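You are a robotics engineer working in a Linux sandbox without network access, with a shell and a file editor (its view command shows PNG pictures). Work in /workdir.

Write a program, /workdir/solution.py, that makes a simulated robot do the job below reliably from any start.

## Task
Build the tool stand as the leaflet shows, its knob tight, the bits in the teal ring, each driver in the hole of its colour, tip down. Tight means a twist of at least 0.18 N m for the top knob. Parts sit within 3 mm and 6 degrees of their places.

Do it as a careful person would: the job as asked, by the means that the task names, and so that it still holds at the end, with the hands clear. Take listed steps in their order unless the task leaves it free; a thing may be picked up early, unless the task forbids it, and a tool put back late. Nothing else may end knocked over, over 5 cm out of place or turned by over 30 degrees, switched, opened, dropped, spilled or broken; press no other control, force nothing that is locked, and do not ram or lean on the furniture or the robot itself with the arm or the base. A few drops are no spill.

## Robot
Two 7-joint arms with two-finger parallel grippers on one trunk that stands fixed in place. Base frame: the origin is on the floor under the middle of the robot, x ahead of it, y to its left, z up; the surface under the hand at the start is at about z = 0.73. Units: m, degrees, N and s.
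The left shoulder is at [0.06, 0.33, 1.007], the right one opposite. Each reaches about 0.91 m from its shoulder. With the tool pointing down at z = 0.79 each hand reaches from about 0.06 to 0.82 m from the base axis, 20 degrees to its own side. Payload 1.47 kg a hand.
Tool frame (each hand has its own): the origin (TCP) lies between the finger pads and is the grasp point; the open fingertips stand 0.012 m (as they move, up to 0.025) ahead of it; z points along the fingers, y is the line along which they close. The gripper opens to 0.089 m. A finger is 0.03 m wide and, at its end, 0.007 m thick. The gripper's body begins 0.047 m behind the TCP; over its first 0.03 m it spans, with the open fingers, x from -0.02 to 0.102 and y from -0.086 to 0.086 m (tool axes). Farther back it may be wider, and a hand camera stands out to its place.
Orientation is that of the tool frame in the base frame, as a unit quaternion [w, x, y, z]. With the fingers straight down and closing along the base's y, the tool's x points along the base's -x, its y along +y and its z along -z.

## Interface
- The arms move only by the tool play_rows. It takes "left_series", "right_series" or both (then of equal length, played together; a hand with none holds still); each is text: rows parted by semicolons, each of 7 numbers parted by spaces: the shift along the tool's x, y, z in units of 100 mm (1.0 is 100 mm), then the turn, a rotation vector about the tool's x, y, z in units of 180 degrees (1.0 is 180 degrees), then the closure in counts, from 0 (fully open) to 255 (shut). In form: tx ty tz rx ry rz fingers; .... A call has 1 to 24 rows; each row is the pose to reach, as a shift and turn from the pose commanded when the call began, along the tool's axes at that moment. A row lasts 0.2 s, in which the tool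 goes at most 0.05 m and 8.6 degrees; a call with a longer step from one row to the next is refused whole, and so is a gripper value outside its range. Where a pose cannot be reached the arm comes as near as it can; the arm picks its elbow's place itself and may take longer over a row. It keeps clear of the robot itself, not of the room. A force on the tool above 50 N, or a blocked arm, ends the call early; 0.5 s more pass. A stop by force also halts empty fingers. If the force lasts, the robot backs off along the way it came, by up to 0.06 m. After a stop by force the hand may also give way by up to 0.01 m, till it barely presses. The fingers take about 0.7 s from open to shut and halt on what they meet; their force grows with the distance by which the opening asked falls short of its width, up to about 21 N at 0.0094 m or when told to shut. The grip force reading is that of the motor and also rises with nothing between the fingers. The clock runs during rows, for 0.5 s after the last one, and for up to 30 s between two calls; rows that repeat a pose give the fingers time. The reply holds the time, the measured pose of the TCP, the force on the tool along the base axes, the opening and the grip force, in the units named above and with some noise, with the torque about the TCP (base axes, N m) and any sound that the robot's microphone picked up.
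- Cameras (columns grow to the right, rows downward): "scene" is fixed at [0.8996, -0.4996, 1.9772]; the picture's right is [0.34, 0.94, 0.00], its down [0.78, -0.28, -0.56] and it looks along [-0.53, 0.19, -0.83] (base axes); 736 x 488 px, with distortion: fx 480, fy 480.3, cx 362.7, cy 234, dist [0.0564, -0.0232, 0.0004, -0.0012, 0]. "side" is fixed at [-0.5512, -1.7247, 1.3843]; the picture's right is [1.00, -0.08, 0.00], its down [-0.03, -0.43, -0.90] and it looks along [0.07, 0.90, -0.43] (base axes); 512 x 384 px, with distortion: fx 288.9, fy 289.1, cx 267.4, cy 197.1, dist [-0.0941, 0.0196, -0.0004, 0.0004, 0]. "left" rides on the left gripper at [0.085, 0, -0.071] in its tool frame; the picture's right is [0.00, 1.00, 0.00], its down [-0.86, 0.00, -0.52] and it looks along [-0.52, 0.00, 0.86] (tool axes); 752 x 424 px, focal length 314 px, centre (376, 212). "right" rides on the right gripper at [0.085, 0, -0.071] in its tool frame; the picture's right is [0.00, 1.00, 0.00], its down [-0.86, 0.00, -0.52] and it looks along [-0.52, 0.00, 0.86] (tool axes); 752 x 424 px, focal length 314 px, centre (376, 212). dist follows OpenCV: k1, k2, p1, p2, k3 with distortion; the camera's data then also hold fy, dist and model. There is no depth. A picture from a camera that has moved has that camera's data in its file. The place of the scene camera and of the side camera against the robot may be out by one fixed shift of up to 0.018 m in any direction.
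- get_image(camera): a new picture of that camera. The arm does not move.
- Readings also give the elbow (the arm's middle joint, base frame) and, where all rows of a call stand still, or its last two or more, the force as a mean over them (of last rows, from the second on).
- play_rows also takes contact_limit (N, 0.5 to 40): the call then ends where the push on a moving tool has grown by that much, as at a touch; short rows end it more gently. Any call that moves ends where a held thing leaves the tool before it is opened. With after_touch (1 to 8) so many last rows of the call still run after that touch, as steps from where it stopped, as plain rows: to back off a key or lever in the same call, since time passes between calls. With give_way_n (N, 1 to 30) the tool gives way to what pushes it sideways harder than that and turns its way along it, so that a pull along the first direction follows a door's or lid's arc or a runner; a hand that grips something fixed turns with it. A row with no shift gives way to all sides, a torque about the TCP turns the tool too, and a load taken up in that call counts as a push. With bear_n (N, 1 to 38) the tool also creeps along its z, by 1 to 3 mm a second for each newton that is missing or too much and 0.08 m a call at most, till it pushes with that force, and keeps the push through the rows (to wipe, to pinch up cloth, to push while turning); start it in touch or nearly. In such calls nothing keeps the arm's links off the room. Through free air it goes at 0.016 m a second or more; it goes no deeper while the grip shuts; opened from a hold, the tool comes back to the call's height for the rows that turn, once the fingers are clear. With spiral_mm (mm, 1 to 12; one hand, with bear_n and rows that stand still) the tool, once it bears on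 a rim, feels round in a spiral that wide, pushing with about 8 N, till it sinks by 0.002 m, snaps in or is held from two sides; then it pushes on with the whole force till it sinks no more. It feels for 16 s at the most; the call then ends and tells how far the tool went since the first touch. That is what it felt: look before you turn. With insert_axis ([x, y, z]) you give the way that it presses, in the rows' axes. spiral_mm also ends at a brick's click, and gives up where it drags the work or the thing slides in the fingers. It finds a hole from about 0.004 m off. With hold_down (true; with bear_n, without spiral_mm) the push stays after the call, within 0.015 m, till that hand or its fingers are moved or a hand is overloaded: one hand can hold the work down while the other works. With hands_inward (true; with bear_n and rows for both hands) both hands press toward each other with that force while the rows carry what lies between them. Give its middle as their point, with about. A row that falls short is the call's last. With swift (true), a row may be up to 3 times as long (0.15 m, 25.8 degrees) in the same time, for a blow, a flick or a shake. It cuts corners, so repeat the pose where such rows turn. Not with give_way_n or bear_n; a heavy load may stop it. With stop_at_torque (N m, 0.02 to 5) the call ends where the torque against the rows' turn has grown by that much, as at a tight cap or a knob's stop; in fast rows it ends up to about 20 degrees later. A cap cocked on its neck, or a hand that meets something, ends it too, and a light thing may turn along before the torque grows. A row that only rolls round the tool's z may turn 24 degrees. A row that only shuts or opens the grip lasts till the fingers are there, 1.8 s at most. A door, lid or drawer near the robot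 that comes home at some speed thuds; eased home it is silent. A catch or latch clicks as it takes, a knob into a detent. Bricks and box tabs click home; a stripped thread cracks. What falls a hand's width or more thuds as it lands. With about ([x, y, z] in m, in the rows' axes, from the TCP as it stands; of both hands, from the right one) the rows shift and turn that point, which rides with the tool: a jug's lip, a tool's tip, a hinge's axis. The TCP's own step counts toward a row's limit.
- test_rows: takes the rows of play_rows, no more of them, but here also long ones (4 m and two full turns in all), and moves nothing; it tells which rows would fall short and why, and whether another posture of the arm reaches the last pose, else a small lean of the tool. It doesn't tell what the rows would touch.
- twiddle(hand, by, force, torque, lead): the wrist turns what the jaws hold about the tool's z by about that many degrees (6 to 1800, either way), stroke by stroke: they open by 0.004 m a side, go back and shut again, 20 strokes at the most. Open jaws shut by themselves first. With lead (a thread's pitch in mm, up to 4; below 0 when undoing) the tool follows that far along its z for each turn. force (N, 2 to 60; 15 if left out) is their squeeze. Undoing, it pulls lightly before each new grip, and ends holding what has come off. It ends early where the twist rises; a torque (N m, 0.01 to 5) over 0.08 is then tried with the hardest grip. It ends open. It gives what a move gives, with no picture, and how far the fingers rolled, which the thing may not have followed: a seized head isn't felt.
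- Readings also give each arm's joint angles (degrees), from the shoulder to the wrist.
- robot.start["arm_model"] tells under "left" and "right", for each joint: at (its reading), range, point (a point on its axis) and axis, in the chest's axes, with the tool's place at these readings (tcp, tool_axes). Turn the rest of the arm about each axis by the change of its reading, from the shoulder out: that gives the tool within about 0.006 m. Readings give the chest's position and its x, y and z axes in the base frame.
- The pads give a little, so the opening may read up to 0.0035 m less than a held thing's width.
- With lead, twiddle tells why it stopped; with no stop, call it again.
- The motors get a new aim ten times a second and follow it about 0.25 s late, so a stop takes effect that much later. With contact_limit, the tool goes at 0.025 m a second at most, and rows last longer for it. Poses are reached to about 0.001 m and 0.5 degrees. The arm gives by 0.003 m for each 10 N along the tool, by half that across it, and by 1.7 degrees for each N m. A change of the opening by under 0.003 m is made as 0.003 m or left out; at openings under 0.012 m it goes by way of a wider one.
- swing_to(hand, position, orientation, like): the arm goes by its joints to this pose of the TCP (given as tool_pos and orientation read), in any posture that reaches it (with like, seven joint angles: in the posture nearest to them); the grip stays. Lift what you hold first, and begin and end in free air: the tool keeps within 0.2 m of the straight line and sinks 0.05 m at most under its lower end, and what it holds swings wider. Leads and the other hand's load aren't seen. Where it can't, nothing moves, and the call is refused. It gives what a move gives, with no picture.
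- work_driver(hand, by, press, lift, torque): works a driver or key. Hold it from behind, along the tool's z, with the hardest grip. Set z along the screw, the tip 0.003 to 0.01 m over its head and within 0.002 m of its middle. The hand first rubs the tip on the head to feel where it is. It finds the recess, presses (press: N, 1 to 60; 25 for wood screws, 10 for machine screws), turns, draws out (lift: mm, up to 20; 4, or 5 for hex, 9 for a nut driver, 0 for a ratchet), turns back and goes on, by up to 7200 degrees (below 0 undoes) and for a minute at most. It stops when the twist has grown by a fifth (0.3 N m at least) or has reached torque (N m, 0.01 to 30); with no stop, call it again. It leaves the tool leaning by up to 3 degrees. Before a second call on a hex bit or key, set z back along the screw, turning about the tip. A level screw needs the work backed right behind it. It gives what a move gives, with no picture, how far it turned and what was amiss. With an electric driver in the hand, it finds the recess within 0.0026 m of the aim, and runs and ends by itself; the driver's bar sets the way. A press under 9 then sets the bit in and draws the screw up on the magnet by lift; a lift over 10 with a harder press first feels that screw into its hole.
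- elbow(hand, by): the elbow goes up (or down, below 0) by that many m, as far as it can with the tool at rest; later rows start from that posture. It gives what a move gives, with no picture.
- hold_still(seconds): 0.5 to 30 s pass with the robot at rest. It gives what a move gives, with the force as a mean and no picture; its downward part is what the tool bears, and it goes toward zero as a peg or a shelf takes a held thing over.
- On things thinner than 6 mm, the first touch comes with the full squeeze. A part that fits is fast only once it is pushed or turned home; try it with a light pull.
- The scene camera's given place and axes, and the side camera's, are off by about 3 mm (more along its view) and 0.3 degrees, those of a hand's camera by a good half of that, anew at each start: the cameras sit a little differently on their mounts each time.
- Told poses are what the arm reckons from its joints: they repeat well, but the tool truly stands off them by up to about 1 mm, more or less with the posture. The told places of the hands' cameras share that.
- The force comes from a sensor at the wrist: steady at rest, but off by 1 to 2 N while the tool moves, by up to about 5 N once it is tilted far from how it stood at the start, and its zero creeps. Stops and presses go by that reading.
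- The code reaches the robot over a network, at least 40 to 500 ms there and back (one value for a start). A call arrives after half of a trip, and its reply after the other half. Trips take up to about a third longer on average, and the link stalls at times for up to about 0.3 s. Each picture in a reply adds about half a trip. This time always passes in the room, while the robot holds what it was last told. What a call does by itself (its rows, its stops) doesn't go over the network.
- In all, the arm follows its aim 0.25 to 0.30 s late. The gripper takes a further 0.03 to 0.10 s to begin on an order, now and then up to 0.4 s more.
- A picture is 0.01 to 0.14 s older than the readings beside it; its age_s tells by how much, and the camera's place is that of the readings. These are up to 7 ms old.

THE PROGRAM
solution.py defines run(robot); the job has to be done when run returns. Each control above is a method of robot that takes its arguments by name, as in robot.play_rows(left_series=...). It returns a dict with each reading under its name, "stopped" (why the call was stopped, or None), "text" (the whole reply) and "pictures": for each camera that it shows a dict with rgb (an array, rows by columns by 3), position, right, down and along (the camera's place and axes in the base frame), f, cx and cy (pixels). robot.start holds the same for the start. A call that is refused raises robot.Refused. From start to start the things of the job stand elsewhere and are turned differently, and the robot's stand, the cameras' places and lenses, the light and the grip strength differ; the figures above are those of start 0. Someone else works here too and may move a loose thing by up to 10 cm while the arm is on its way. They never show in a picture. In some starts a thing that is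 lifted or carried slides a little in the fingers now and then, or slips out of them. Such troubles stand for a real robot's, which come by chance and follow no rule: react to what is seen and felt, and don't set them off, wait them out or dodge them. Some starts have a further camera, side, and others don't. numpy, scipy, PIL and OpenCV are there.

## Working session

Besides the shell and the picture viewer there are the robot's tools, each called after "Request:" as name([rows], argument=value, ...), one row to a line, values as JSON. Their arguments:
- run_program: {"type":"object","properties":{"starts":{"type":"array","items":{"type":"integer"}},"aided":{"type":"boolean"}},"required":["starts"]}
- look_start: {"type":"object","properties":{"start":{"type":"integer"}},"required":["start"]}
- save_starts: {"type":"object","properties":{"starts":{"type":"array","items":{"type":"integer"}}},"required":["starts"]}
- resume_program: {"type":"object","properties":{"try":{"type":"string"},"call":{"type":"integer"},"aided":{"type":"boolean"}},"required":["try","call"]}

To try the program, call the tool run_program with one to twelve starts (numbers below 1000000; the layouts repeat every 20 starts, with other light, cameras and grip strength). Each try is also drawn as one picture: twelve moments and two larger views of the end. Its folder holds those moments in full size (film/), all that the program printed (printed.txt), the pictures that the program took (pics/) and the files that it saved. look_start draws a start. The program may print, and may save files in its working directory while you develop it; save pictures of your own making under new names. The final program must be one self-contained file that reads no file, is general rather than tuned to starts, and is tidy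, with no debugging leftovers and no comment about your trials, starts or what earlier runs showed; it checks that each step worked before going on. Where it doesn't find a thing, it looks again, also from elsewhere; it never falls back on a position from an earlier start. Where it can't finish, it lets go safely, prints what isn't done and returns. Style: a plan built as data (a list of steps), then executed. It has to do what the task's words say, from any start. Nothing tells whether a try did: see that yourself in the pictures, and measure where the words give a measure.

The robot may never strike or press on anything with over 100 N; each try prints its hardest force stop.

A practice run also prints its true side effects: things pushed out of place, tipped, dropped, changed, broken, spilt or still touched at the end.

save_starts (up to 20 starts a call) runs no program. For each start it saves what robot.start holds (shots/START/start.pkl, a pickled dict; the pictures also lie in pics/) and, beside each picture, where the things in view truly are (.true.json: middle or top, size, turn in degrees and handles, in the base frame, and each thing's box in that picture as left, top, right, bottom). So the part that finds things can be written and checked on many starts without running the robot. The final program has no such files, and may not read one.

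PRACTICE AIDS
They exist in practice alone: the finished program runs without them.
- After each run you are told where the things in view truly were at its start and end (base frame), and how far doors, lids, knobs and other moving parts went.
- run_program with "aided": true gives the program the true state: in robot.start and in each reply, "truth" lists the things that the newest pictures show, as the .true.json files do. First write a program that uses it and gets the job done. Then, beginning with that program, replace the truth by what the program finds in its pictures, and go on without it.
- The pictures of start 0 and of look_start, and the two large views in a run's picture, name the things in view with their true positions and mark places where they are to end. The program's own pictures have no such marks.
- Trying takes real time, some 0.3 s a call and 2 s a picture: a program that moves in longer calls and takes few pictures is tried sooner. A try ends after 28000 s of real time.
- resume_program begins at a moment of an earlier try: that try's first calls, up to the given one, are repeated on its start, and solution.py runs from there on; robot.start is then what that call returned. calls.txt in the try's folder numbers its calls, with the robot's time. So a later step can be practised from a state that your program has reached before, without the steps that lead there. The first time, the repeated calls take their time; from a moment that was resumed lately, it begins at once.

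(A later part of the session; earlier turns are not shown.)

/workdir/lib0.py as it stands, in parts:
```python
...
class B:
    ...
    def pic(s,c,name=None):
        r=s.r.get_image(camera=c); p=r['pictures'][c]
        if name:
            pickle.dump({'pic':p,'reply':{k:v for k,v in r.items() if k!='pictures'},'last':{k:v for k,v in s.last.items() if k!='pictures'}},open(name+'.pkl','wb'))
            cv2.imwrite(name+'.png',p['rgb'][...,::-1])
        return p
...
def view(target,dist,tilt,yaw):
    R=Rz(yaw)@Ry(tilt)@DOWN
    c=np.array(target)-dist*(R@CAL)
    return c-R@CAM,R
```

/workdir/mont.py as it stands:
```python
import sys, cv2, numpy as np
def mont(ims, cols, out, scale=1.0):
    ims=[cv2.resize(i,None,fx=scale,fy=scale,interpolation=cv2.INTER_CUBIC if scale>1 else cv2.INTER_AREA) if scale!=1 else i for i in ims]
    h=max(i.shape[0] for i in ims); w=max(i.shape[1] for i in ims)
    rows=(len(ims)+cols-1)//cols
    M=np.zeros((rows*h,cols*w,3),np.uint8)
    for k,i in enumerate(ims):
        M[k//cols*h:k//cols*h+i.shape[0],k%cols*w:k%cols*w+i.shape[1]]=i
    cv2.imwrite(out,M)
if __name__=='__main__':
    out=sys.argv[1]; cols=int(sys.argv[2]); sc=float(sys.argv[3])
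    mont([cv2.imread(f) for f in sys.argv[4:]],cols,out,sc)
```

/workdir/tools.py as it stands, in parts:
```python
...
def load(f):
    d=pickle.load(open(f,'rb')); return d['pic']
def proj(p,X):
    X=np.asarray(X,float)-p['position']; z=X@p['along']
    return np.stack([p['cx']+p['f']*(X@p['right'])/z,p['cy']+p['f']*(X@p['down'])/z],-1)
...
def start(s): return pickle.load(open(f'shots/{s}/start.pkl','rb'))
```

View /workdir/v/a.png

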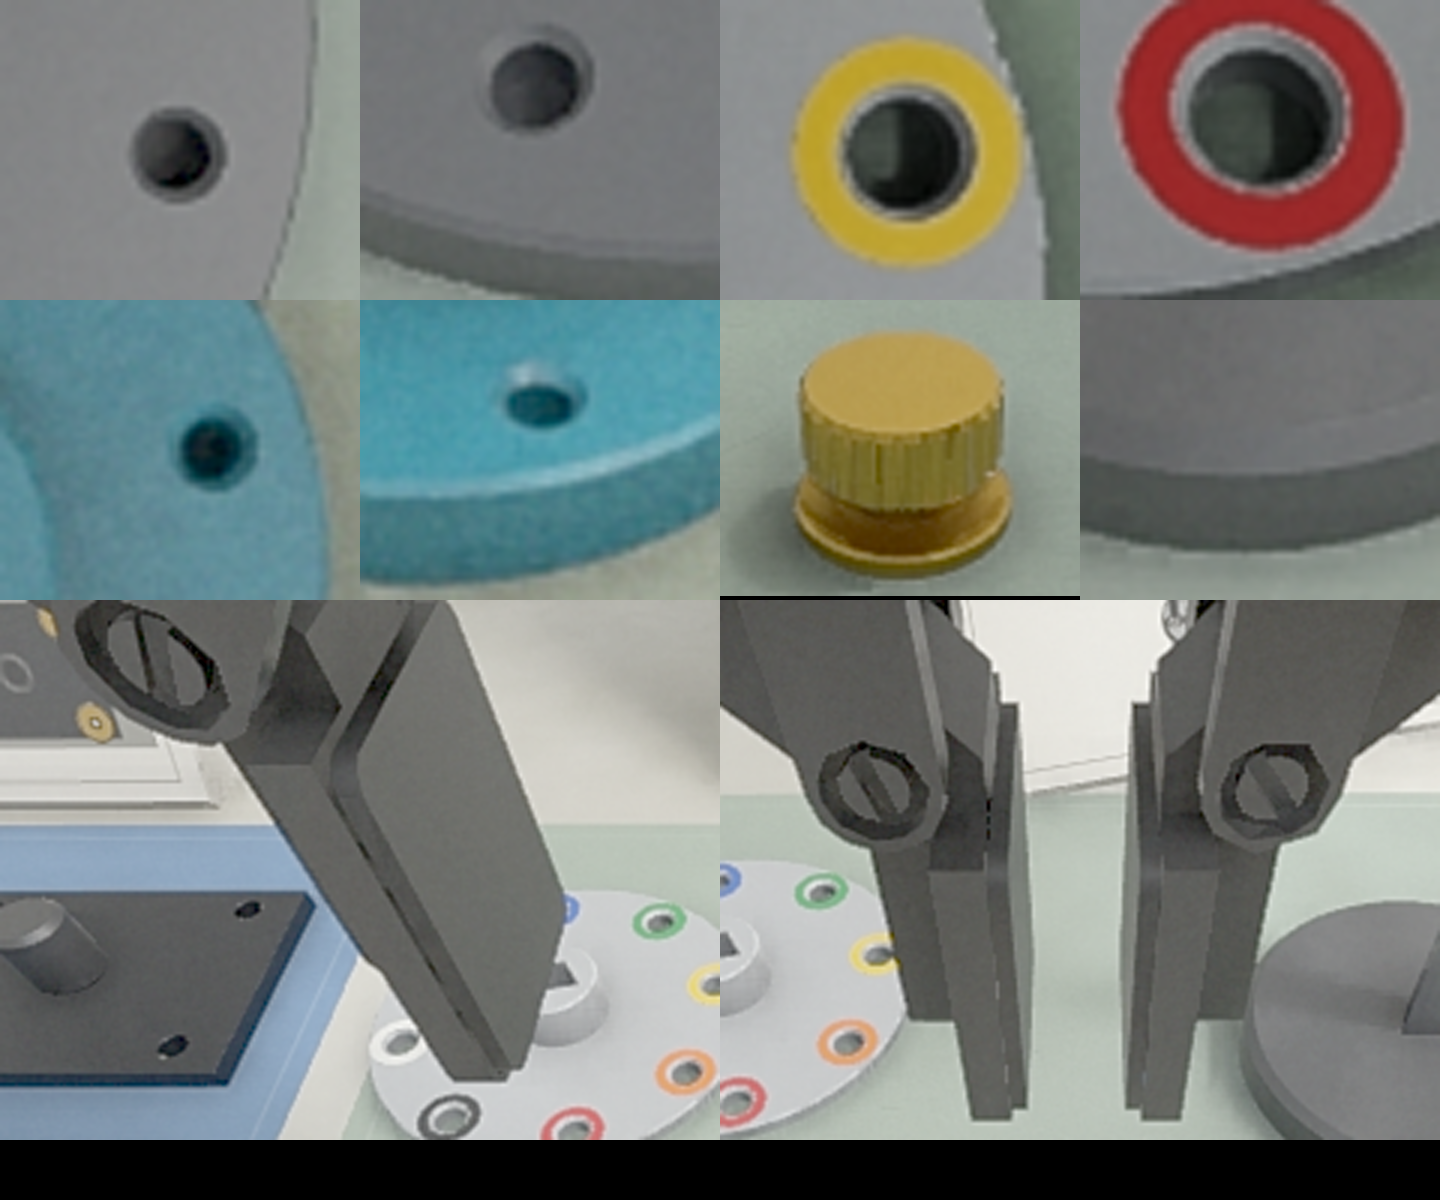

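```bash
cd /workdir; mkdir -p src; cat > src/a_geometry.py <<'E'
import itertools
from dataclasses import dataclass, field

import cv2
import numpy as np
from scipy.spatial.transform import Rotation

MM = 0.001
X, Y, Z = np.eye(3)


# ---------------------------------------------------------------- frames

def shift(x=0.0, y=0.0, z=0.0):
    frame = np.eye(4)
    frame[:3, 3] = x, y, z
    return frame


def turn(axis, degrees):
    frame = np.eye(4)
    frame[:3, :3] = Rotation.from_rotvec(np.asarray(axis, float) * degrees, degrees=True).as_matrix()
    return frame


def inverse(frame):
    return np.linalg.inv(frame)


def carry(frame, points):
    return np.asarray(points, float) @ frame[:3, :3].T + frame[:3, 3]


def nudged(frame, step):
    """The frame after a shift and a rotation vector (radians), both along its own axes."""
    change = shift(*step[:3])
    change[:3, :3] = Rotation.from_rotvec(step[3:]).as_matrix()
    return frame @ change


def step_between(a, b):
    """The nudge that takes frame a to frame b."""
    change = inverse(a) @ b
    return np.r_[change[:3, 3], Rotation.from_matrix(change[:3, :3]).as_rotvec()]


def yaw_of(frame):
    return np.degrees(np.arctan2(frame[1, 0] - frame[0, 1], frame[0, 0] + frame[1, 1]))


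def lean_of(frame):
    return np.degrees(np.arccos(np.clip(frame[2, 2], -1, 1)))


def wrapped(degrees, period=360):
    return (degrees + period / 2) % period - period / 2


def polar(radius, degrees):
    return radius * np.stack([np.cos(np.radians(degrees)), np.sin(np.radians(degrees))], -1)


def unit(vectors):
    return vectors / (np.linalg.norm(vectors, axis=-1, keepdims=True) + 1e-12)


# ---------------------------------------------------------------- shapes

class Shape:
    """Convex solids, and the edges that a camera sees of them. Lengths are given in mm.

    An edge's sign is +1 where it is known to be darker on the inside, else 0.
    """

    def __init__(self):
        self.solids, self.rods, self.patches = [], [], []
        self.edges = np.zeros((0, 7))

    def _add(self, points, tangents, sign):
        rows = np.c_[points * MM, unit(tangents), np.full(len(points), sign)]
        self.edges = np.r_[self.edges, rows]
        return self

    def line(self, a, b, sign=0, spacing=2.5):
        a, b = np.array(a, float), np.array(b, float)
        count = int(np.clip(np.linalg.norm(b - a) / spacing, 3, 30))
        points = a + np.outer((np.arange(count) + 1) / (count + 1), b - a)
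        return self._add(points, np.tile(b - a, (count, 1)), sign)

    def loop(self, outline, z, sign=0, spacing=2.5):
        for a, b in zip(outline, np.roll(outline, -1, 0)):
            self.line((*a, z), (*b, z), sign, spacing)
        return self

    def circle(self, radius, z, at=(0, 0), sign=0):
        count = int(np.clip(2 * radius, 12, 72))
        angles = np.arange(count) * 360 / count
        return self._add(np.c_[polar(radius, angles) + at, np.full(count, z)],
                         np.c_[polar(1, angles + 90), np.zeros(count)], sign)

    def block(self, outline, bottom, top):
        """A solid prism without edges; its outline runs anticlockwise."""
        outline = np.array(outline, float)
        sides = unit(np.roll(outline, -1, 0) - outline)
        normals = np.c_[sides[:, 1], -sides[:, 0], np.zeros(len(sides))]
        offsets = np.r_[np.sum(normals[:, :2] * outline, 1), top, -bottom] * MM
        self.solids.append((np.r_[normals, [Z, -Z]], offsets))
        return self

    def prism(self, outline, bottom, top):
        for corner in outline:
            self.line((*corner, bottom), (*corner, top))
        return self.block(outline, bottom, top).loop(outline, bottom).loop(outline, top)

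    def rod(self, radius, bottom, top, at=(0, 0)):
        """A solid cylinder with its two side contours."""
        self.rods.append(np.array([*at, radius, bottom, top]) * MM)
        return self.block(polar(radius, np.arange(0, 360, 18)) + at, bottom, top)

    def cylinder(self, radius, bottom, top, at=(0, 0)):
        return self.rod(radius, bottom, top, at).circle(radius, bottom, at).circle(radius, top, at)

    def seen_from(self, eye):
        """All edge points for an eye at this place, as rows of point, tangent and sign."""
        rows = [self.edges]
        for x, y, radius, bottom, top in self.rods:
            distance = np.hypot(eye[0] - x, eye[1] - y)
            if distance < 1.5 * radius:
                continue
            toward = np.degrees(np.arctan2(eye[1] - y, eye[0] - x))
            count = int(np.clip((top - bottom) / (1.5 * MM), 1, 30))
            heights = bottom + (top - bottom) * (np.arange(count) + 0.5) / count
            for side in (-1, 1):
                spot = polar(radius, toward + side * np.degrees(np.arccos(radius / distance))) + (x, y)
                rows.append(np.c_[np.tile(spot, (count, 1)), heights, np.tile([0, 0, 1, 0], (count, 1))])
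        return np.concatenate(rows)

    def hides(self, eye, points, skin=0.35 * MM):
        hidden = np.zeros(len(points), bool)
        for normals, offsets in self.solids:
            height = points @ normals.T - offsets + skin
            rate = (eye - points) @ normals.T
            crossing = -height / np.where(np.abs(rate) < 1e-12, 1e-12, rate)
            enters = np.where(rate < 0, crossing, 0).max(1)
            leaves = np.where(rate >= 0, crossing, 1).min(1)
            hidden |= np.maximum(enters, 0) < np.minimum(leaves, 1)
        return hidden

    def distance(self, points):
        """A lower bound of each point's distance from the solids, below 0 inside."""
        return np.min([(points @ normals.T - offsets).max(1) for normals, offsets in self.solids], 0)


def rectangle(x0, x1, y0, y1):
    return [(x0, y0), (x1, y0), (x1, y1), (x0, y1)]


@dataclass(eq=False)
class Body:
    name: str
    shape: Shape
    pose: np.ndarray = None

    def hides(self, eye, points):
        local = inverse(self.pose)
        return self.shape.hides(carry(local, eye), carry(local, points))

    def distance(self, points):
        return self.shape.distance(carry(inverse(self.pose), points))
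E
cat > src/c_vision.py <<'E'


# ---------------------------------------------------------------- pictures

class Picture:
    """One picture of a hand's camera, with the tool's pose and the fingers that block the view."""

    def __init__(self, shot, mount, opening):
        told = shift(*shot["position"])
        told[:3, :3] = Rotation.from_matrix(np.c_[shot["right"], shot["down"], shot["along"]]).as_matrix()
        self.tool = told @ inverse(CAMERA_MOUNT)
        self.camera = self.tool @ mount
        self.eye = self.camera[:3, 3]
        self.focal, self.centre = shot["f"], np.array([shot["cx"], shot["cy"]]) + PIXEL_ORIGIN
        self.rgb = cv2.GaussianBlur(np.asarray(shot["rgb"], np.float32), (0, 0), 0.7)
        self.tone = np.sqrt(self.rgb + 8) * 16
        self.grain = max(0.5, float(np.median(np.linalg.norm(np.gradient(self.tone[::4], axis=1), axis=-1))))
        self.blockers = [Body("fingers", finger_shape(opening), self.tool)]

    def project(self, points):
        local = (points - self.eye) @ self.camera[:3, :3]
        return local[..., :2] / np.maximum(local[..., 2:], 1e-3) * self.focal + self.centre

    def sample(self, image, pixels):
        grid = pixels.astype(np.float32).reshape(-1, pixels.shape[-2], 2)
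        values = cv2.remap(image, grid, None, cv2.INTER_LINEAR, borderMode=cv2.BORDER_REPLICATE)
        return values.reshape(*pixels.shape[:-1], -1)

    def inside(self, pixels, border=3):
        return np.all((pixels > border) & (pixels < np.array(self.rgb.shape[1::-1]) - 1 - border), -1)

    def shows(self, points, others=()):
        clear = self.inside(self.project(points))
        for body in [*self.blockers, *others]:
            if clear.any():
                clear[clear] = ~body.hides(self.eye, points[clear])
        return clear

    def edges_of(self, shape, pose, others=()):
        """The shape's edge points that this picture would show."""
        eye = carry(inverse(pose), self.eye)
        edges = shape.seen_from(eye)
        edges = edges[~shape.hides(eye, edges[:, :3])]
        return edges[self.shows(carry(pose, edges[:, :3]), others)]

    def trace(self, edges, pose):
        """Where edge points fall in the picture, and the directions across them."""
        pixels = self.project(carry(pose, edges[:, :3]))
        along = unit(self.project(carry(pose, edges[:, :3] + 0.2 * MM * edges[:, 3:6])) - pixels)
        return pixels, np.stack([-along[:, 1], along[:, 0]], -1)

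    def nearest_steps(self, pixels, across, signs, reach):
        """How far across each edge point the likeliest step in tone lies, and how much to trust it."""
        offsets = np.arange(-np.ceil(2.5 * reach) - 1, np.ceil(2.5 * reach) + 1.1, 0.5)
        line = pixels[:, None] + offsets[:, None] * across[:, None]
        along = np.stack([across[:, 1], -across[:, 0]], -1)[:, None]
        profile = sum(self.sample(self.tone, line + k * along) for k in (-1, 0, 1)) / 3
        slope = profile[:, 2:] - profile[:, :-2]
        strength = np.linalg.norm(slope, axis=-1) * (signs[:, None] * slope.sum(-1) >= 0)
        before, at, after = strength[:, :-2], strength[:, 1:-1], strength[:, 2:]
        peaks = (at >= before) & (at > after) & (at > 2 * self.grain)
        places = offsets[2:-2] + 0.25 * (before - after) / np.minimum(before - 2 * at + after, -1e-6) * peaks
        merit = peaks * np.sqrt(at) * np.exp(-0.5 * (places / reach) ** 2)
        best = np.arange(len(pixels)), merit.argmax(1)
        return places[best], (merit[best] > 0) * np.clip(at[best] / (8 * self.grain), 0, 1)


@dataclass
class Fit:
    pose: np.ndarray
    support: float = 0.0
    points: int = 0


def fit(shape, guess, pictures, doubt, others=(), reaches=(4, 2.5, 1.5, 1, 1)):
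    """Moves a shape until its edges lie on those of the pictures.

    doubt holds how far the guess may be off along (mm) and about (degrees) the shape's own axes.
    """
    prior = np.diag(1 / np.r_[np.array(doubt[:3]) * MM, np.radians(doubt[3:])] ** 2)
    pose, support, count = guess, 0.0, 0
    for reach in reaches:
        rates, misses, trust = [], [], []
        for picture in pictures:
            edges = picture.edges_of(shape, pose, others)
            if len(edges) == 0:
                continue
            pixels, across = picture.trace(edges, pose)
            miss, weight = picture.nearest_steps(pixels, across, edges[:, 6], reach)
            moved = [picture.project(carry(nudged(pose, step), edges[:, :3])) for step in 1e-5 * np.eye(6)]
            rates.append(np.sum((np.array(moved) - pixels) * across, -1).T / 1e-5)
            misses.append(miss)
            trust.append(weight)
        if not rates:
            return Fit(pose)
        rates, misses, trust = map(np.concatenate, (rates, misses, trust))
        step, drift = np.zeros(6), step_between(guess, pose)
        for _ in range(4):
            weights = trust / (1 + ((misses - rates @ step) / (0.7 * reach)) ** 2) ** 2
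            step = np.linalg.solve(rates.T * weights @ rates + prior, rates.T * weights @ misses - prior @ drift)
        pose = nudged(pose, step)
        support, count = np.mean((np.abs(misses - rates @ step) < 0.9) * np.minimum(2 * trust, 1)), len(misses)
    return Fit(pose, float(support), count)
E
python3 - <<'E'
from tools import *
from scipy.spatial.transform import Rotation as Rot
Ms=[]
import glob
for f in glob.glob('runs/00[345]*/*.pkl'):
    d=pickle.load(open(f,'rb')); p=d['pic']; r=d['reply']
    for h in ['left','right']:
        if h+'_tool_pos' not in r: r=d['last']
        q=r[h+'_orientation']; R=Rot.from_quat([*q[1:],q[0]]).as_matrix(); t=R.T@(p['position']-r[h+'_tool_pos'])
        if np.linalg.norm(t)<0.12: Ms.append([*t,*(R.T@p['along']),*(R.T@p['right']),p['f']])
print(list(d['reply']),d['reply']['text']); Ms=np.array(Ms); print(len(Ms),Ms.mean(0).round(5),Ms.std(0).round(5))
print([ (round(start(s)['pictures']['left']['f'],1),round(start(s)['pictures']['right']['f'],1),start(s)['pictures']['left']['cx'],start(s)['pictures']['left']['rgb'].shape[0]) for s in range(20)])
E
```

```text
['stopped', 'text', 'taken', 'truth'] taken
40 [ 8.5190e-02 -8.0000e-05 -7.0360e-02 -5.1781e-01  7.9000e-04  8.5551e-01
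  1.0600e-03  1.0000e+00 -3.0000e-04  3.1380e+02] [3.70e-04 4.60e-04 4.90e-04 1.82e-03 1.66e-03 1.08e-03 1.58e-03 1.00e-05
 1.37e-03 0.00e+00]
[(313.8, 313.8, 376.0, 424), (313.8, 313.8, 376.0, 424), (313.8, 313.8, 376.0, 424), (313.8, 313.8, 376.0, 424), (313.8, 313.8, 376.0, 424), (313.8, 313.8, 376.0, 424), (313.8, 313.8, 376.0, 424), (313.8, 313.8, 376.0, 424), (313.8, 313.8, 376.0, 424), (313.8, 313.8, 376.0, 424), (313.8, 313.8, 376.0, 424), (313.8, 313.8, 376.0, 424), (313.8, 313.8, 376.0, 424), (313.8, 313.8, 376.0, 424), (313.8, 313.8, 376.0, 424), (313.8, 313.8, 376.0, 424), (313.8, 313.8, 376.0, 424), (313.8, 313.8, 376.0, 424), (313.8, 313.8, 376.0, 424), (313.8, 313.8, 376.0, 424)]
```

```bash
cd /workdir; python3 - <<'E'
from tools import *
M=[]
for s in range(20):
    st=start(s)
    for h in ['left','right']:
        p=st['pictures'][h]; R=np.array(st['chest axes']).T@np.array(st['arm_model'][h]['tool_axes']).T
        M.append([*(R.T@(p['position']-st[h+'_tool_pos'])),*(R.T@p['along']),*(R.T@p['right'])])
M=np.array(M); print(M.mean(0).round(5),M.std(0).round(5), np.degrees(np.arcsin(-M[:,3].mean())))
f=load('runs/005_start3/fing0.pkl')
E
cat > src/b_parts.py <<'E'
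CAMERA_MOUNT = shift(0.085, 0, -0.0705) @ turn(Y, -31.2) @ turn(Z, 90)
PIXEL_ORIGIN = -0.5
def finger_shape(opening):
    s=Shape(); g=opening*500
    for k in (-1,1):
        a,b=sorted((k*(g-1),k*(g+30)))
        s.block(rectangle(-17,17,a,b),-60,14)
    return s
E
cat > dev.py <<'E'
import glob, cv2, numpy as np, pickle
from mont import mont
exec(''.join(open(f).read() for f in sorted(glob.glob('src/[a-d]_*.py'))))
def load(f): return pickle.load(open(f,'rb'))['pic']
def draw(pic,items,k=3,pad=15,gain=1.5,box=None):
    im=(255*(np.clip(pic.rgb[...,::-1],0,255)/255)**(1/gain)).astype(np.uint8)
    U=[pic.trace(pic.edges_of(s,p),p)[0] for s,p in items]; U=np.concatenate(U) if U else np.zeros((0,2))
    if box is None:
        lo=np.maximum(U.min(0)-pad,0).astype(int); hi=(U.max(0)+pad).astype(int)
    else: lo,hi=np.array(box[:2]),np.array(box[2:])
    im=cv2.resize(im[lo[1]:hi[1],lo[0]:hi[0]],None,fx=k,fy=k,interpolation=cv2.INTER_CUBIC)
    for u in U: cv2.circle(im,tuple((((u-lo+0.5)*k-0.5)*16).astype(int).tolist()),14,(0,0,255),-1,cv2.LINE_AA,4)
    return im[::-1,::-1].copy()
E
cat > cal1.py <<'E'
from dev import *
from scipy.optimize import least_squares
def well(R=64,t=10,rh=53,r=2.9,zh=9,hub=15,H=28,k=(19.4,11.6,11.4,0.0)):
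    s=Shape().cylinder(R,0,t).cylinder(hub,t,H)
    for a in range(0,360,45): s.circle(r,zh,polar(rh,a),1)
    return s
shots=[load(f'runs/005_start3/cal{i}.pkl') for i in range(8)]+[load(f'runs/004_start3/well_{n}.pkl') for n in ('top','side')]
pose=shift(0.39,0.244,0.73)@turn(Z,-12)
mount=CAMERA_MOUNT
par=np.array([64,10,53,2.9,9,15,28.])
x=np.r_[np.zeros(6),np.zeros(6),par,0]
for it in range(4):
    mount=nudged(CAMERA_MOUNT,np.r_[x[:3]*MM,np.radians(x[3:6])]); P=nudged(pose,np.r_[x[6:9]*MM,np.radians(x[9:12])])
    pics=[Picture(s,mount,0.089) for s in shots]; S=well(*x[12:19]); data=[]
    for p in pics:
        F=fit(S,P,[p],(3,3,3,1,1,3)); 
        eye=carry(inverse(F.pose),p.eye); E=S.seen_from(eye)[:len(S.edges)]; ok=~S.hides(eye,E[:,:3])&p.shows(carry(F.pose,E[:,:3]))
        u,n=p.trace(E[ok],F.pose); d,w=p.nearest_steps(u,n,E[ok,6],1.5); data.append((ok,u+n*d[:,None],n,w))
        if it==3: print((step_between(P,F.pose)*[1e3,1e3,1e3,57,57,57]).round(2),round(F.support,2),F.points)
    N=len(S.edges)
    def res(v):
        m=nudged(CAMERA_MOUNT,np.r_[v[:3]*MM,np.radians(v[3:6])]); Q=nudged(pose,np.r_[v[6:9]*MM,np.radians(v[9:12])]); T=well(*v[12:19]); out=[]
        assert len(T.edges)==N
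        for p,(ok,u,n,w) in zip(pics,data):
            p.camera=p.tool@m; p.eye=p.camera[:3,3]; p.focal=313.8*(1+v[19]/100)
            out.append(w*np.sum((p.project(carry(Q,T.edges[ok,:3]))-u)*n,1))
        return np.r_[np.concatenate(out),(v[17]-15.2)*30,v[19]*30]
    x[17]=15.2
    x=least_squares(res,x,loss='cauchy',f_scale=0.5,bounds=([-np.inf]*17+[15.01,-np.inf,-np.inf],[np.inf]*17+[15.49,np.inf,np.inf])).x; print(x.round(2))
mont([draw(pics[i],[(S,P)],2) for i in (0,4,8,9)],2,'v/a.png')
E
python3 cal1.py
```

```text
[ 8.5090e-02  5.0000e-05 -7.0430e-02 -5.1707e-01 -4.0000e-05  8.5595e-01
  5.0000e-05  1.0000e+00  8.0000e-05] [4.8e-04 4.0e-04 2.0e-04 5.5e-04 8.5e-04 3.3e-04 9.1e-04 1.0e-05 8.3e-04] 31.13571543057715Traceback (most recent call last):
  File "/workdir/cal1.py", line 29, in <module>
    x=least_squares(res,x,loss='cauchy',f_scale=0.5,bounds=([-np.inf]*17+[15.01,-np.inf,-np.inf],[np.inf]*17+[15.49,np.inf,np.inf])).x; print(x.round(2))
      ~~~~~~~~~~~~~^^^^^^^^^^^^^^^^^^^^^^^^^^^^^^^^^^^^^^^^^^^^^^^^^^^^^^^^^^^^^^^^^^^^^^^^^^^^^^^^^^^^^^^^^^^^^^^^^^^^^^^^^^^^^^^^^
    return func(*args, **kwargs)
    result = trf(vector_fun.fun, vector_fun.jac, x0, f0, J0, lb, ub, ftol, xtol,
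                 gtol, max_nfev, x_scale, loss_function, tr_solver,
                 tr_options.copy(), verbose, callback=callback_wrapped)
    return trf_bounds(
        fun, jac, x0, f0, J0, lb, ub, ftol, xtol, gtol, max_nfev, x_scale,
        loss_function, tr_solver, tr_options, verbose, callback=callback)
    f_new = fun(x_new)
    self._update_fun()
    ~~~~~~~~~~~~~~~~^^
    self.f = self.fun_wrapped(xp_copy(self.x))
             ~~~~~~~~~~~~~~~~^^^^^^^^^^^^^^^^^
    return np.atleast_1d(self.fun(x))
                         ~~~~~~~~^^^
    return self.f(x, *self.args, **self.kwargs)
           ~~~~~~^^^^^^^^^^^^^^^^^^^^^^^^^^^^^^
  File "/workdir/cal1.py", line 23, in res
    assert len(T.edges)==N
           ^^^^^^^^^^^^^^^
AssertionError
```

```bash
cd /workdir; sed -i 's/count = int(np.clip(2 \* radius, 12, 72))/count = min(12 + 12 * int(radius \/ 6.8), 72)/' src/a_geometry.py; sed -i 's/turn(Y, -31.2)/turn(Y, -31.14)/' src/b_parts.py; python3 cal1.py
```

```text
[-1.020e+00  2.700e-01 -4.000e-02 -1.900e-01  1.800e-01  1.700e-01
 -6.400e-01 -6.600e-01  2.300e-01  7.000e-02 -5.000e-02  3.820e+00
  6.323e+01  8.210e+00  5.362e+01  7.400e-01  1.035e+01  1.520e+01
  2.669e+01  1.400e+00]
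[-1.160e+00  1.000e-01  8.000e-02 -2.400e-01  2.100e-01  1.600e-01
 -6.200e-01 -7.600e-01  2.000e-02  1.100e-01  1.000e-02  2.340e+00
  6.380e+01  8.610e+00  5.395e+01  1.470e+00  9.100e+00  1.549e+01
  2.683e+01  0.000e+00]
[-1.080e+00  2.000e-01  7.800e-01 -2.000e-01  2.000e-01  1.300e-01
 -6.600e-01 -7.800e-01  3.100e-01  2.200e-01  1.000e-02  9.700e-01
  6.355e+01  8.350e+00  5.307e+01  2.460e+00  7.960e+00  1.549e+01
  2.618e+01  0.000e+00]
[ 0.02  0.41 -0.14 -0.35 -0.15 -0.  ] 0.88 172
[-0.   -0.01  1.03  0.28  0.02 -0.  ] 0.96 168
[ 0.12  0.01 -0.1  -0.03  0.13  0.  ] 0.86 171
[ 0.02  0.21 -0.09 -0.36  0.22  0.  ] 0.82 173
[-0.03  0.05 -0.31  0.17 -0.13  0.  ] 0.82 172
[ 0.36  0.15  0.14 -0.29  0.22  0.  ] 0.86 169
[-0.02 -0.65 -0.14  0.02 -0.08  0.  ] 0.78 171
[-0.15 -0.53  0.15  0.54  0.14 -0.  ] 0.88 173
[ 0.03  0.08  0.02 -0.32  0.34 -0.  ] 0.93 108
[ 0.1   0.04 -0.27 -0.   -0.29 -0.  ] 0.86 186Traceback (most recent call last):
  File "/workdir/cal1.py", line 29, in <module>
    x=least_squares(res,x,loss='cauchy',f_scale=0.5,bounds=([-np.inf]*17+[15.01,-np.inf,-np.inf],[np.inf]*17+[15.49,np.inf,np.inf])).x; print(x.round(2))
      ~~~~~~~~~~~~~^^^^^^^^^^^^^^^^^^^^^^^^^^^^^^^^^^^^^^^^^^^^^^^^^^^^^^^^^^^^^^^^^^^^^^^^^^^^^^^^^^^^^^^^^^^^^^^^^^^^^^^^^^^^^^^^^
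    return func(*args, **kwargs)
    result = trf(vector_fun.fun, vector_fun.jac, x0, f0, J0, lb, ub, ftol, xtol,
                 gtol, max_nfev, x_scale, loss_function, tr_solver,
                 tr_options.copy(), verbose, callback=callback_wrapped)
    return trf_bounds(
        fun, jac, x0, f0, J0, lb, ub, ftol, xtol, gtol, max_nfev, x_scale,
        loss_function, tr_solver, tr_options, verbose, callback=callback)
    f_new = fun(x_new)
    self._update_fun()
    ~~~~~~~~~~~~~~~~^^
    self.f = self.fun_wrapped(xp_copy(self.x))
             ~~~~~~~~~~~~~~~~^^^^^^^^^^^^^^^^^
    return np.atleast_1d(self.fun(x))
                         ~~~~~~~~^^^
    return self.f(x, *self.args, **self.kwargs)
           ~~~~~~^^^^^^^^^^^^^^^^^^^^^^^^^^^^^^
  File "/workdir/cal1.py", line 22, in res
    m=nudged(CAMERA_MOUNT,np.r_[v[:3]*MM,np.radians(v[3:6])]); Q=nudged(pose,np.r_[v[6:9]*MM,np.radians(v[9:12])]); T=well(*v[12:19]); out=[]
                                                                                                                      ~~~~^^^^^^^^^^^
  File "/workdir/cal1.py", line 5, in well
    for a in range(0,360,45): s.circle(r,zh,polar(rh,a),1)
                              ~~~~~~~~^^^^^^^^^^^^^^^^^^^^
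  File "<string>", line 98, in circle
    a = empty(shape, dtype, order, device=device)
ValueError: negative dimensions are not allowed
```

View /workdir/v/a.png

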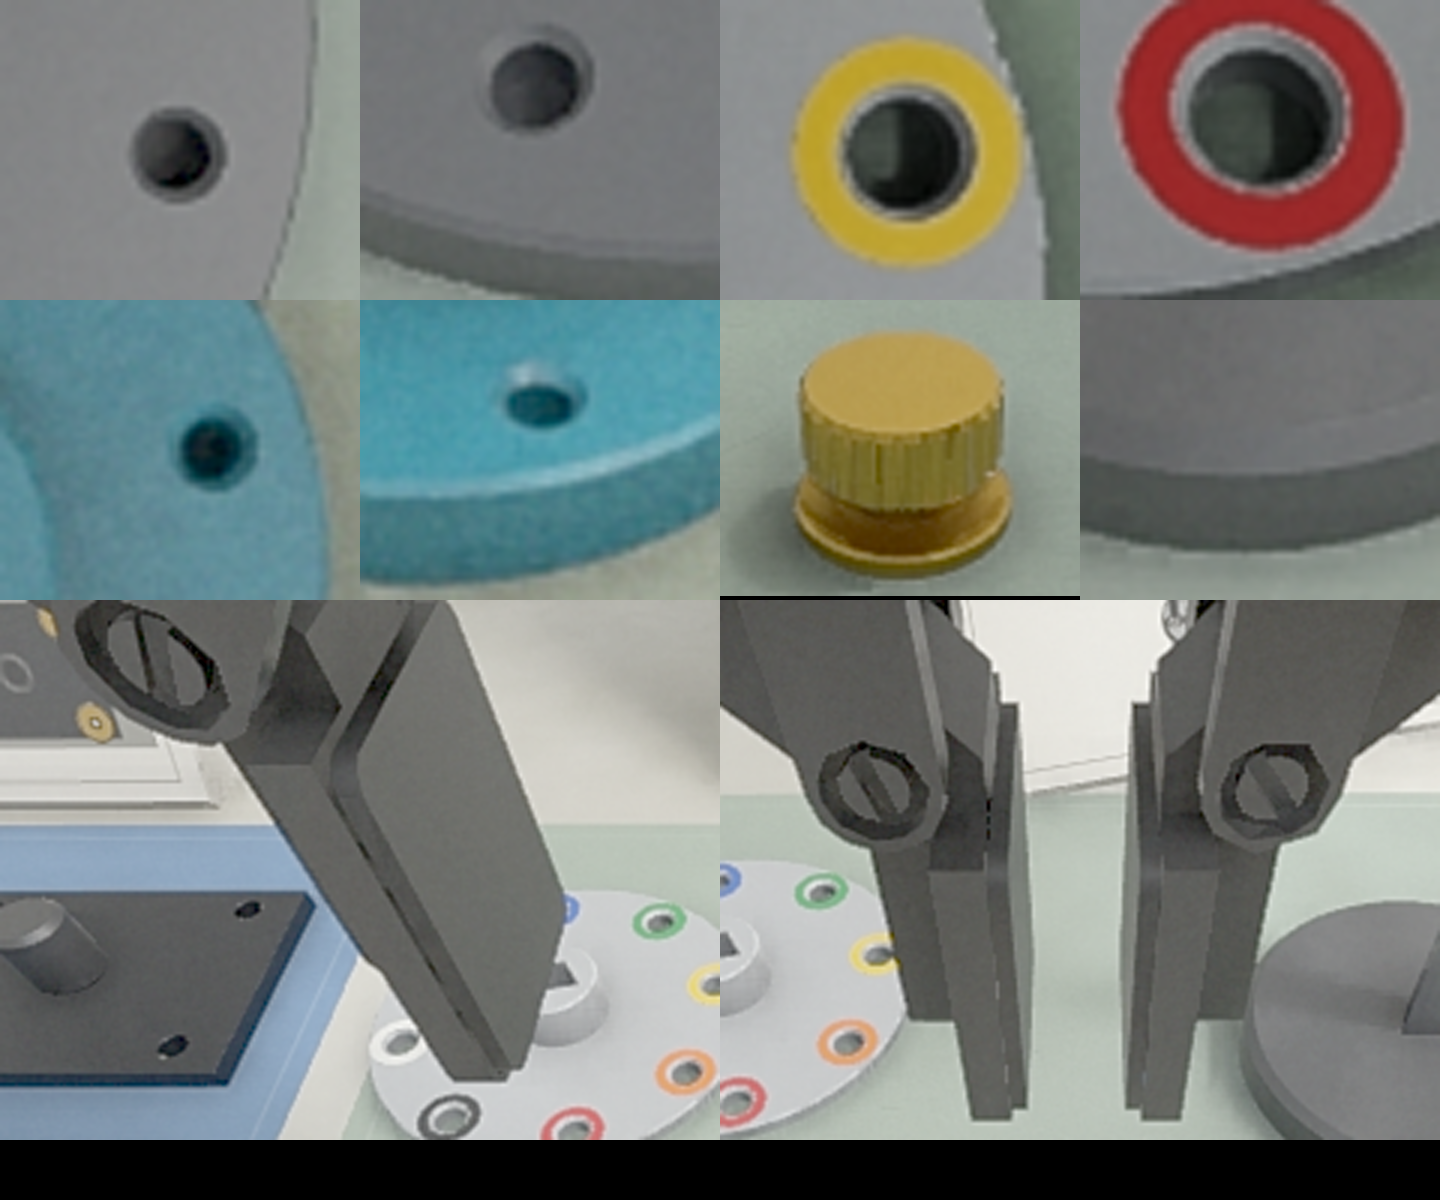

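```bash
cd /workdir; cat > cal1.py <<'E'
from dev import *
from scipy.optimize import least_squares
np.set_printoptions(suppress=True,linewidth=160)
import dev
_line=Shape.line
def fixed_line(s,a,b,sign=0,spacing=2.5):
    a,b=np.array(a,float),np.array(b,float); n=10
    return s._add(a+np.outer((np.arange(n)+1)/(n+1),b-a),np.tile(b-a,(n,1)),sign)
Shape.line=fixed_line
def key(w,n,x0,x1): return [(x0,-w/2),(x1,-n/2),(x1,n/2),(x0,w/2)]
def bundle(model,par,pose,shots,mounts,free_mount=False,fix=(),doubt=(2,2,2,0.5,0.5,2),its=4,reach=1.5,verbose=False):
    x=np.r_[np.zeros(12),par]; x0=x.copy(); sc=np.array([MM]*3+[np.pi/180]*3)
    for it in range(its):
        P=nudged(pose,x[6:12]*sc); S=model(*x[12:]); data=[]
        pics=[Picture(s,nudged(m,x[:6]*sc),0.089) for s,m in zip(shots,mounts)]
        for p in pics:
            F=fit(S,P,[p],doubt)
            eye=carry(inverse(F.pose),p.eye); E=S.edges; ok=~S.hides(eye,E[:,:3])&p.shows(carry(F.pose,E[:,:3]))
            u,n=p.trace(E[ok],F.pose); d,w=p.nearest_steps(u,n,E[ok,6],reach); data.append((ok,u+n*d[:,None],n,w))
            if it==its-1 and verbose: print((step_between(P,F.pose)/sc).round(2),round(F.support,2),F.points)
        def res(v):
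            Q=nudged(pose,v[6:12]*sc); T=model(*v[12:]); out=[]
            for p,m,(ok,u,n,w) in zip(pics,mounts,data):
                p.camera=p.tool@nudged(m,v[:6]*sc); p.eye=p.camera[:3,3]
                out.append(w*np.sum((p.project(carry(Q,T.edges[ok,:3]))-u)*n,1))
            return np.concatenate(out)
        W=np.full(len(x),0.3); W[:6]=0.3 if free_mount else 100; W[9:11]=10; W[6:8]=0.01
        for i in fix: W[12+i if i>=0 else 8]=100
        def full(v):
            r=res(v); return np.r_[np.sign(r)*0.5*np.sqrt(np.log1p((r/0.5)**2)),W*(v-x0)]
        x=least_squares(full,x,max_nfev=15).x
    print('mount',x[:6].round(2),'pose',x[6:12].round(2),'\n  ',dict(zip(model.__code__.co_varnames,x[12:].round(2).tolist())))
    P=nudged(pose,x[6:12]*sc); S=model(*x[12:])
    return x,P,S,pics
def disc(n):
    def m(R,t,rh,r,zh,hub,H,w,nn,x0,x1):
        s=Shape().rod(R,0,t-2).circle(R,0).circle(R,t).cylinder(hub,t,H).loop(key(w,nn,x0,x1),H,1)
        for a in np.arange(n)*360/n: s.circle(r,zh,polar(rh,a),1)
        return s
    return m
def cdisc(R,t,rh,r,r2,hub,H,w,nn,x0,x1):
    s=Shape().rod(R,0,t-1).circle(R,0).circle(R,t).cylinder(hub,t,H).loop(key(w,nn,x0,x1),H,1)
    for a in np.arange(8)*45: s.circle(r,t,polar(rh,a)).circle(r2,t,polar(rh,a))
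    return s
L=lambda *n:[load(f'runs/004_start3/{k}.pkl') for k in n]
if __name__=='__main__':
    cal=[load(f'runs/005_start3/cal{i}.pkl') for i in range(8)]
    x,P,S,pics=bundle(disc(8),[64,9,53,2.9,8,15.2,28,20,12,-6,6],shift(0.39,0.244,0.73)@turn(Z,-12),cal+L('well_top','well_side'),[CAMERA_MOUNT]*10,True,verbose=True)
    ML=nudged(CAMERA_MOUNT,x[:6]*np.array([MM]*3+[np.pi/180]*3)); np.save('ML3.npy',ML); ims=[draw(pics[0],[(S,P)],1.5)]
    sh=L('col_top','col_side','well_side','post_top')
    x,P,S,pics=bundle(cdisc,[64,6,53,9.8,6.2,15.2,22,20,12,-6,6],shift(0.568,0.242,0.73)@turn(Z,15),sh,[ML]*4); ims+=[draw(pics[1],[(S,P)],2)]
    def base(R,t,t2,w,nn,x0,x1,H,rs,Ht):
        return Shape().rod(R,0,t-2).circle(R,0).circle(R,t).prism(key(w,nn,x0,x1),t2,H).rod(rs,H,Ht).circle(rs-0.6,Ht)
    sh=L('post_top','post_a','post_b','knob_side','well_side')
    x,P,S,pics=bundle(base,[57.5,14,15,19.5,11.5,-5.5,5.5,105,3.8,126],shift(0.538,0.010,0.73),sh,[ML]*5,verbose=True); ims+=[draw(pics[2],[(S,P)],2)]
    def knob(R,t,r,z0,H): return Shape().cylinder(R,0,t).cylinder(r,z0,H).block(polar(8,np.arange(0,360,30)),0,H)
    sh=L('knob_top','knob_side','post_top')
    x,P,S,pics=bundle(knob,[14.5,3,13,11,23],shift(0.397,0.020,0.73),sh,[ML]*3,doubt=(4,4,2,.5,.5,1),fix=[-1]); ims+=[draw(pics[1],[(S,P)],4)]
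    sh=L('knob_top','knob_side','post_b','post_top')
    x,P,S,pics=bundle(disc(6),[39,10,30,2.5,9,15.2,22,20,12,-6,6],shift(0.364,-0.117,0.73)@turn(Z,166),sh,[ML]*4); ims+=[draw(pics[0],[(S,P)],2)]
    def tube(R,r,H): return Shape().cylinder(R,0,H).circle(r,H,sign=1)
    x,P,S,pics=bundle(tube,[16,12,30],shift(0.451,-0.092,0.73),sh,[ML]*4); ims+=[draw(pics[0],[(S,P)],3)]
    mont(ims,3,'v/a.png')
E
python3 cal1.py
```

```text
[ 0.12  0.27 -0.05  0.08  0.02 -0.  ] 0.92 312
[ 0.08 -0.17  0.73  0.09  0.05 -0.03] 0.94 314
[-0.   -0.01  0.02 -0.05  0.01 -0.  ] 0.88 314
[-0.13  0.02 -0.05 -0.06  0.03 -0.01] 0.87 312
[ 0.03  0.08 -0.3  -0.08 -0.06  0.12] 0.87 313
[ 0.26 -0.06 -0.14 -0.12  0.1   0.11] 0.89 314
[-0.08 -0.    0.25 -0.14 -0.15  0.05] 0.84 315
[-0.13 -0.19 -0.02 -0.04  0.06 -0.08] 0.89 312
[-0.06 -0.01 -0.14 -0.09  0.14 -0.01] 0.93 244
[-0.05  0.    0.    0.08 -0.06  0.05] 0.94 322
mount [-0.82  0.4   0.4  -0.15  0.14  0.14] pose [-0.65 -0.63  0.84 -0.04 -0.01  0.45] 
   {'R': 63.8, 't': 7.62, 'rh': 52.81, 'r': 3.02, 'zh': 7.51, 'hub': 15.3, 'H': 26.65, 'w': 20.26, 'nn': 12.0, 'x0': -6.06, 'x1': 6.07}
mount [ 0.    0.   -0.   -0.01  0.01 -0.  ] pose [-0.02 -0.25 -0.85  0.02 -0.02 -0.28] 
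   {'R': 63.23, 't': 6.26, 'rh': 52.84, 'r': 9.77, 'r2': 6.43, 'hub': 15.83, 'H': 21.76, 'w': 20.37, 'nn': 12.21, 'x0': -5.91, 'x1': 6.03}
[-0.18 -0.19  0.12  0.01 -0.01  0.55] 0.94 200
[-0.08  0.38  0.06  0.12  0.02  0.28] 0.88 217
[ 0.25 -0.08  0.1  -0.06 -0.14  0.28] 0.83 234
[ 0.43 -0.11 -0.12 -0.08 -0.2  -0.06] 0.87 117
[-0.5   0.49  0.26 -0.61 -0.68 -0.09] 0.89 63
mount [-0.  0. -0. -0. -0. -0.] pose [ 1.92 -0.09  1.32  0.03 -0.11 -0.55] 
   {'R': 57.78, 't': 13.2, 't2': 16.39, 'w': 19.83, 'nn': 12.41, 'x0': -6.1, 'x1': 5.77, 'H': 105.38, 'rs': 3.57, 'Ht': 126.22}
mount [-0.  0.  0. -0. -0.  0.] pose [ 0.92 -1.01  0.    0.    0.01  0.05] 
   {'R': 14.96, 't': 2.62, 'r': 12.66, 'z0': 9.58, 'H': 21.35}
mount [-0.    0.   -0.   -0.   -0.02 -0.  ] pose [ 0.05  0.7  -0.35  0.01 -0.    0.32] 
   {'R': 38.59, 't': 10.15, 'rh': 30.95, 'r': 2.27, 'zh': 9.83, 'hub': 15.38, 'H': 21.69, 'w': 20.15, 'nn': 11.99, 'x0': -6.03, 'x1': 6.07}
mount [-0.  0. -0. -0. -0. -0.] pose [-0.02 -0.59 -0.32 -0.   -0.01  0.01] 
   {'R': 15.87, 'r': 11.32, 'H': 29.45}
```

View /workdir/v/a.png

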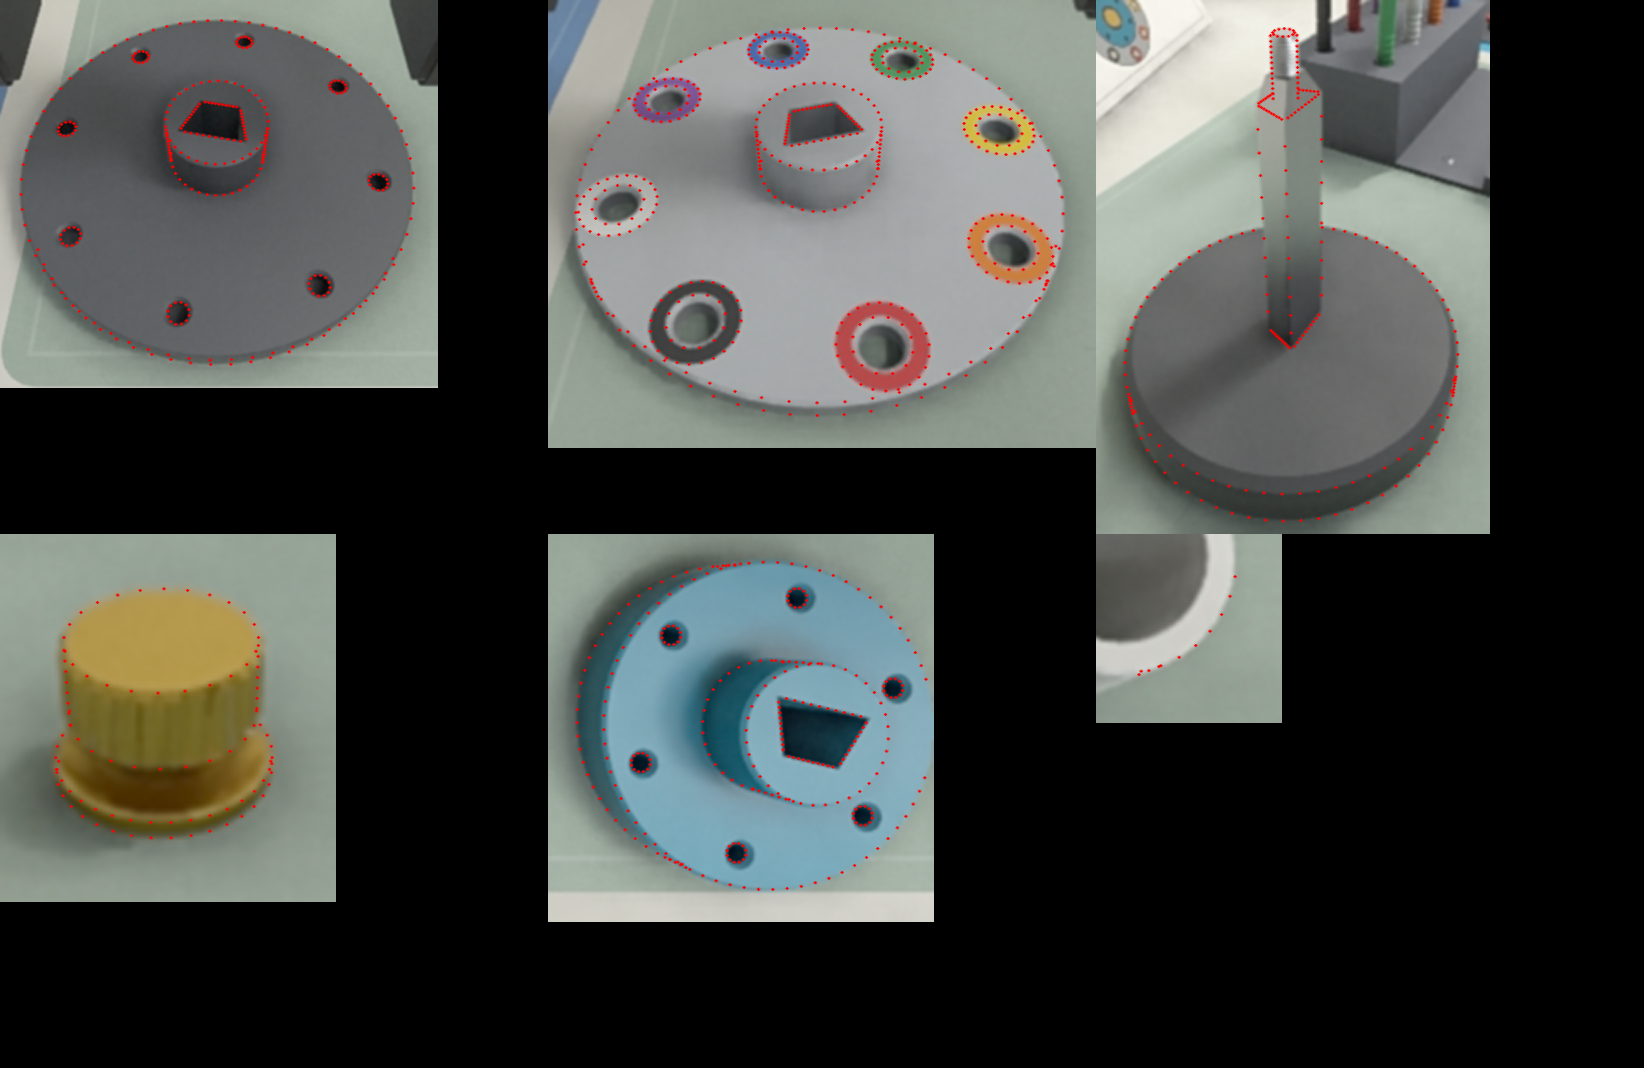

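```bash
cd /workdir; cat > cal2.py <<'E'
from cal1 import *
import tools
ML=np.load('ML3.npy')
def finger(g,a,tip,th,a2,tip2,skew):
    s=Shape()
    for k in (-1,1):
        s.line((-a,k*g,tip-28),(-a,k*g,tip-1)).line((-14,k*g,tip),(14,k*g,tip)).line((a2,k*(g+th),tip-10),(a2,k*(g+th),tip)).line((a2,k*(g+2),tip2),(a2,k*(g+th),tip2))
    return s
sc=np.array([MM]*3+[np.pi/180]*3)
def fitf(shots,mounts,g,tip):
    x=np.array([g,15,tip,6,16,tip+0.5,0.]); x0=x.copy()
    pics=[Picture(s,m,0.089) for s,m in zip(shots,mounts)]
    for reach in (5,3,2,1.5):
        S=finger(*x); data=[]
        for p in pics:
            u,n=p.trace(S.edges,p.tool); d,w=p.nearest_steps(u,n,S.edges[:,6],reach); data.append((u+n*d[:,None],n,w))
        def res(v):
            T=finger(*v); r=np.concatenate([w*np.sum((p.project(carry(p.tool,T.edges[:,:3]))-u)*n,1) for p,(u,n,w) in zip(pics,data)])
            return np.r_[np.sign(r)*reach*np.sqrt(np.log1p((r/reach)**2)),(v-x0)*[100,.1,.1,.1,3,.1,1]]
        r=least_squares(res,x); x=r.x
    print(g,x.round(2),np.std(r.fun).round(2)); return x,pics
x,pics=fitf([load(f'runs/005_start3/cal{i}.pkl') for i in range(8)],[ML]*8,44.4,12)
for n,g,t in [(0,44.4,12),(80,30.35,19),(160,16.35,23),(220,5.95,24)]:
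    fitf([load(f'runs/005_start3/fing{n}.pkl')],[ML],g,t)
sh=[tools.start(s)['pictures'][h] for s in range(20) for h in ('left','right')]
fitf(sh,[CAMERA_MOUNT]*40,44.4,12)
# rack
def rack(x0,x1,y0,y1,H,xs0,xs1,Hs,t,xb,yb,xd,yd,xe,rb,rd):
    s=Shape().prism(rectangle(x0,x1,y0,y1),t,H).prism(rectangle(xs0,xs1,y0,y1),0,Hs)
    for y in (y0,y1): s.line((xs1,y,t),(x0,y,t))
    for i in range(6): s.circle(rb,Hs,(xb,yb*(i-2.5)))
    for i in range(4):
        for xx in (xd,xe): s.circle(rd,H,(xx,yd*(i-1.5)))
    return s
x,P,S,pics=bundle(rack,[60,134,-74,74,50,-10,10,12,4,0,25,78,36,116,3,6],shift(0.498,-0.195,0.73),L('bits_side','bits_top','drv_side','drv_top','ring_side'),[CAMERA_MOUNT]*5,True,fix=[9,10,12],verbose=True,reach=2.5,its=6)
mont([draw(p,[(S,P)],2,gain=2) for p in pics[:4]],2,'v/a.png')
E
python3 cal2.py
```

```text
44.4 [44.4  14.82 11.17  6.64 15.84  9.78  0.  ] 0.43
44.4 [44.4  14.66 11.29  6.54 15.97  9.5   0.  ] 0.41
30.35 [30.35 14.35 19.56  6.75 15.97 17.99  0.  ] 0.24
16.35 [16.35 13.67 22.58  6.94 15.96 21.88  0.  ] 0.33
5.95 [ 5.95 13.64 22.58  6.8  15.98 22.35  0.  ] 0.24
44.4 [44.4  14.46 11.02  6.76 16.    9.69  0.  ] 1.16
[-0.04  0.01  0.01 -0.04  0.06 -0.05] 0.91 324
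[ 0.11 -0.13 -0.07 -0.09 -0.1   0.05] 0.87 330
[-0.06  0.01  0.19  0.    0.11 -0.02] 0.86 250
[-0.01 -0.01  0.12 -0.1  -0.08 -0.01] 0.85 304
[-0.33  0.18  0.07 -0.02  0.   -0.12] 0.93 157
mount [ 1.4   0.11  0.36  0.05 -0.26  0.08] pose [ 0.64  0.89  0.08 -0.04 -0.04  0.02] 
   {'x0': 61.06, 'x1': 132.95, 'y0': -71.92, 'y1': 72.03, 'H': 51.81, 'xs0': -13.02, 'xs1': 13.1, 'Hs': 11.74, 't': 3.87, 'xb': -0.0, 'yb': 25.0, 'xd': 79.07, 'yd': 36.0, 'xe': 115.39, 'rb': 3.3, 'rd': 5.88}
```

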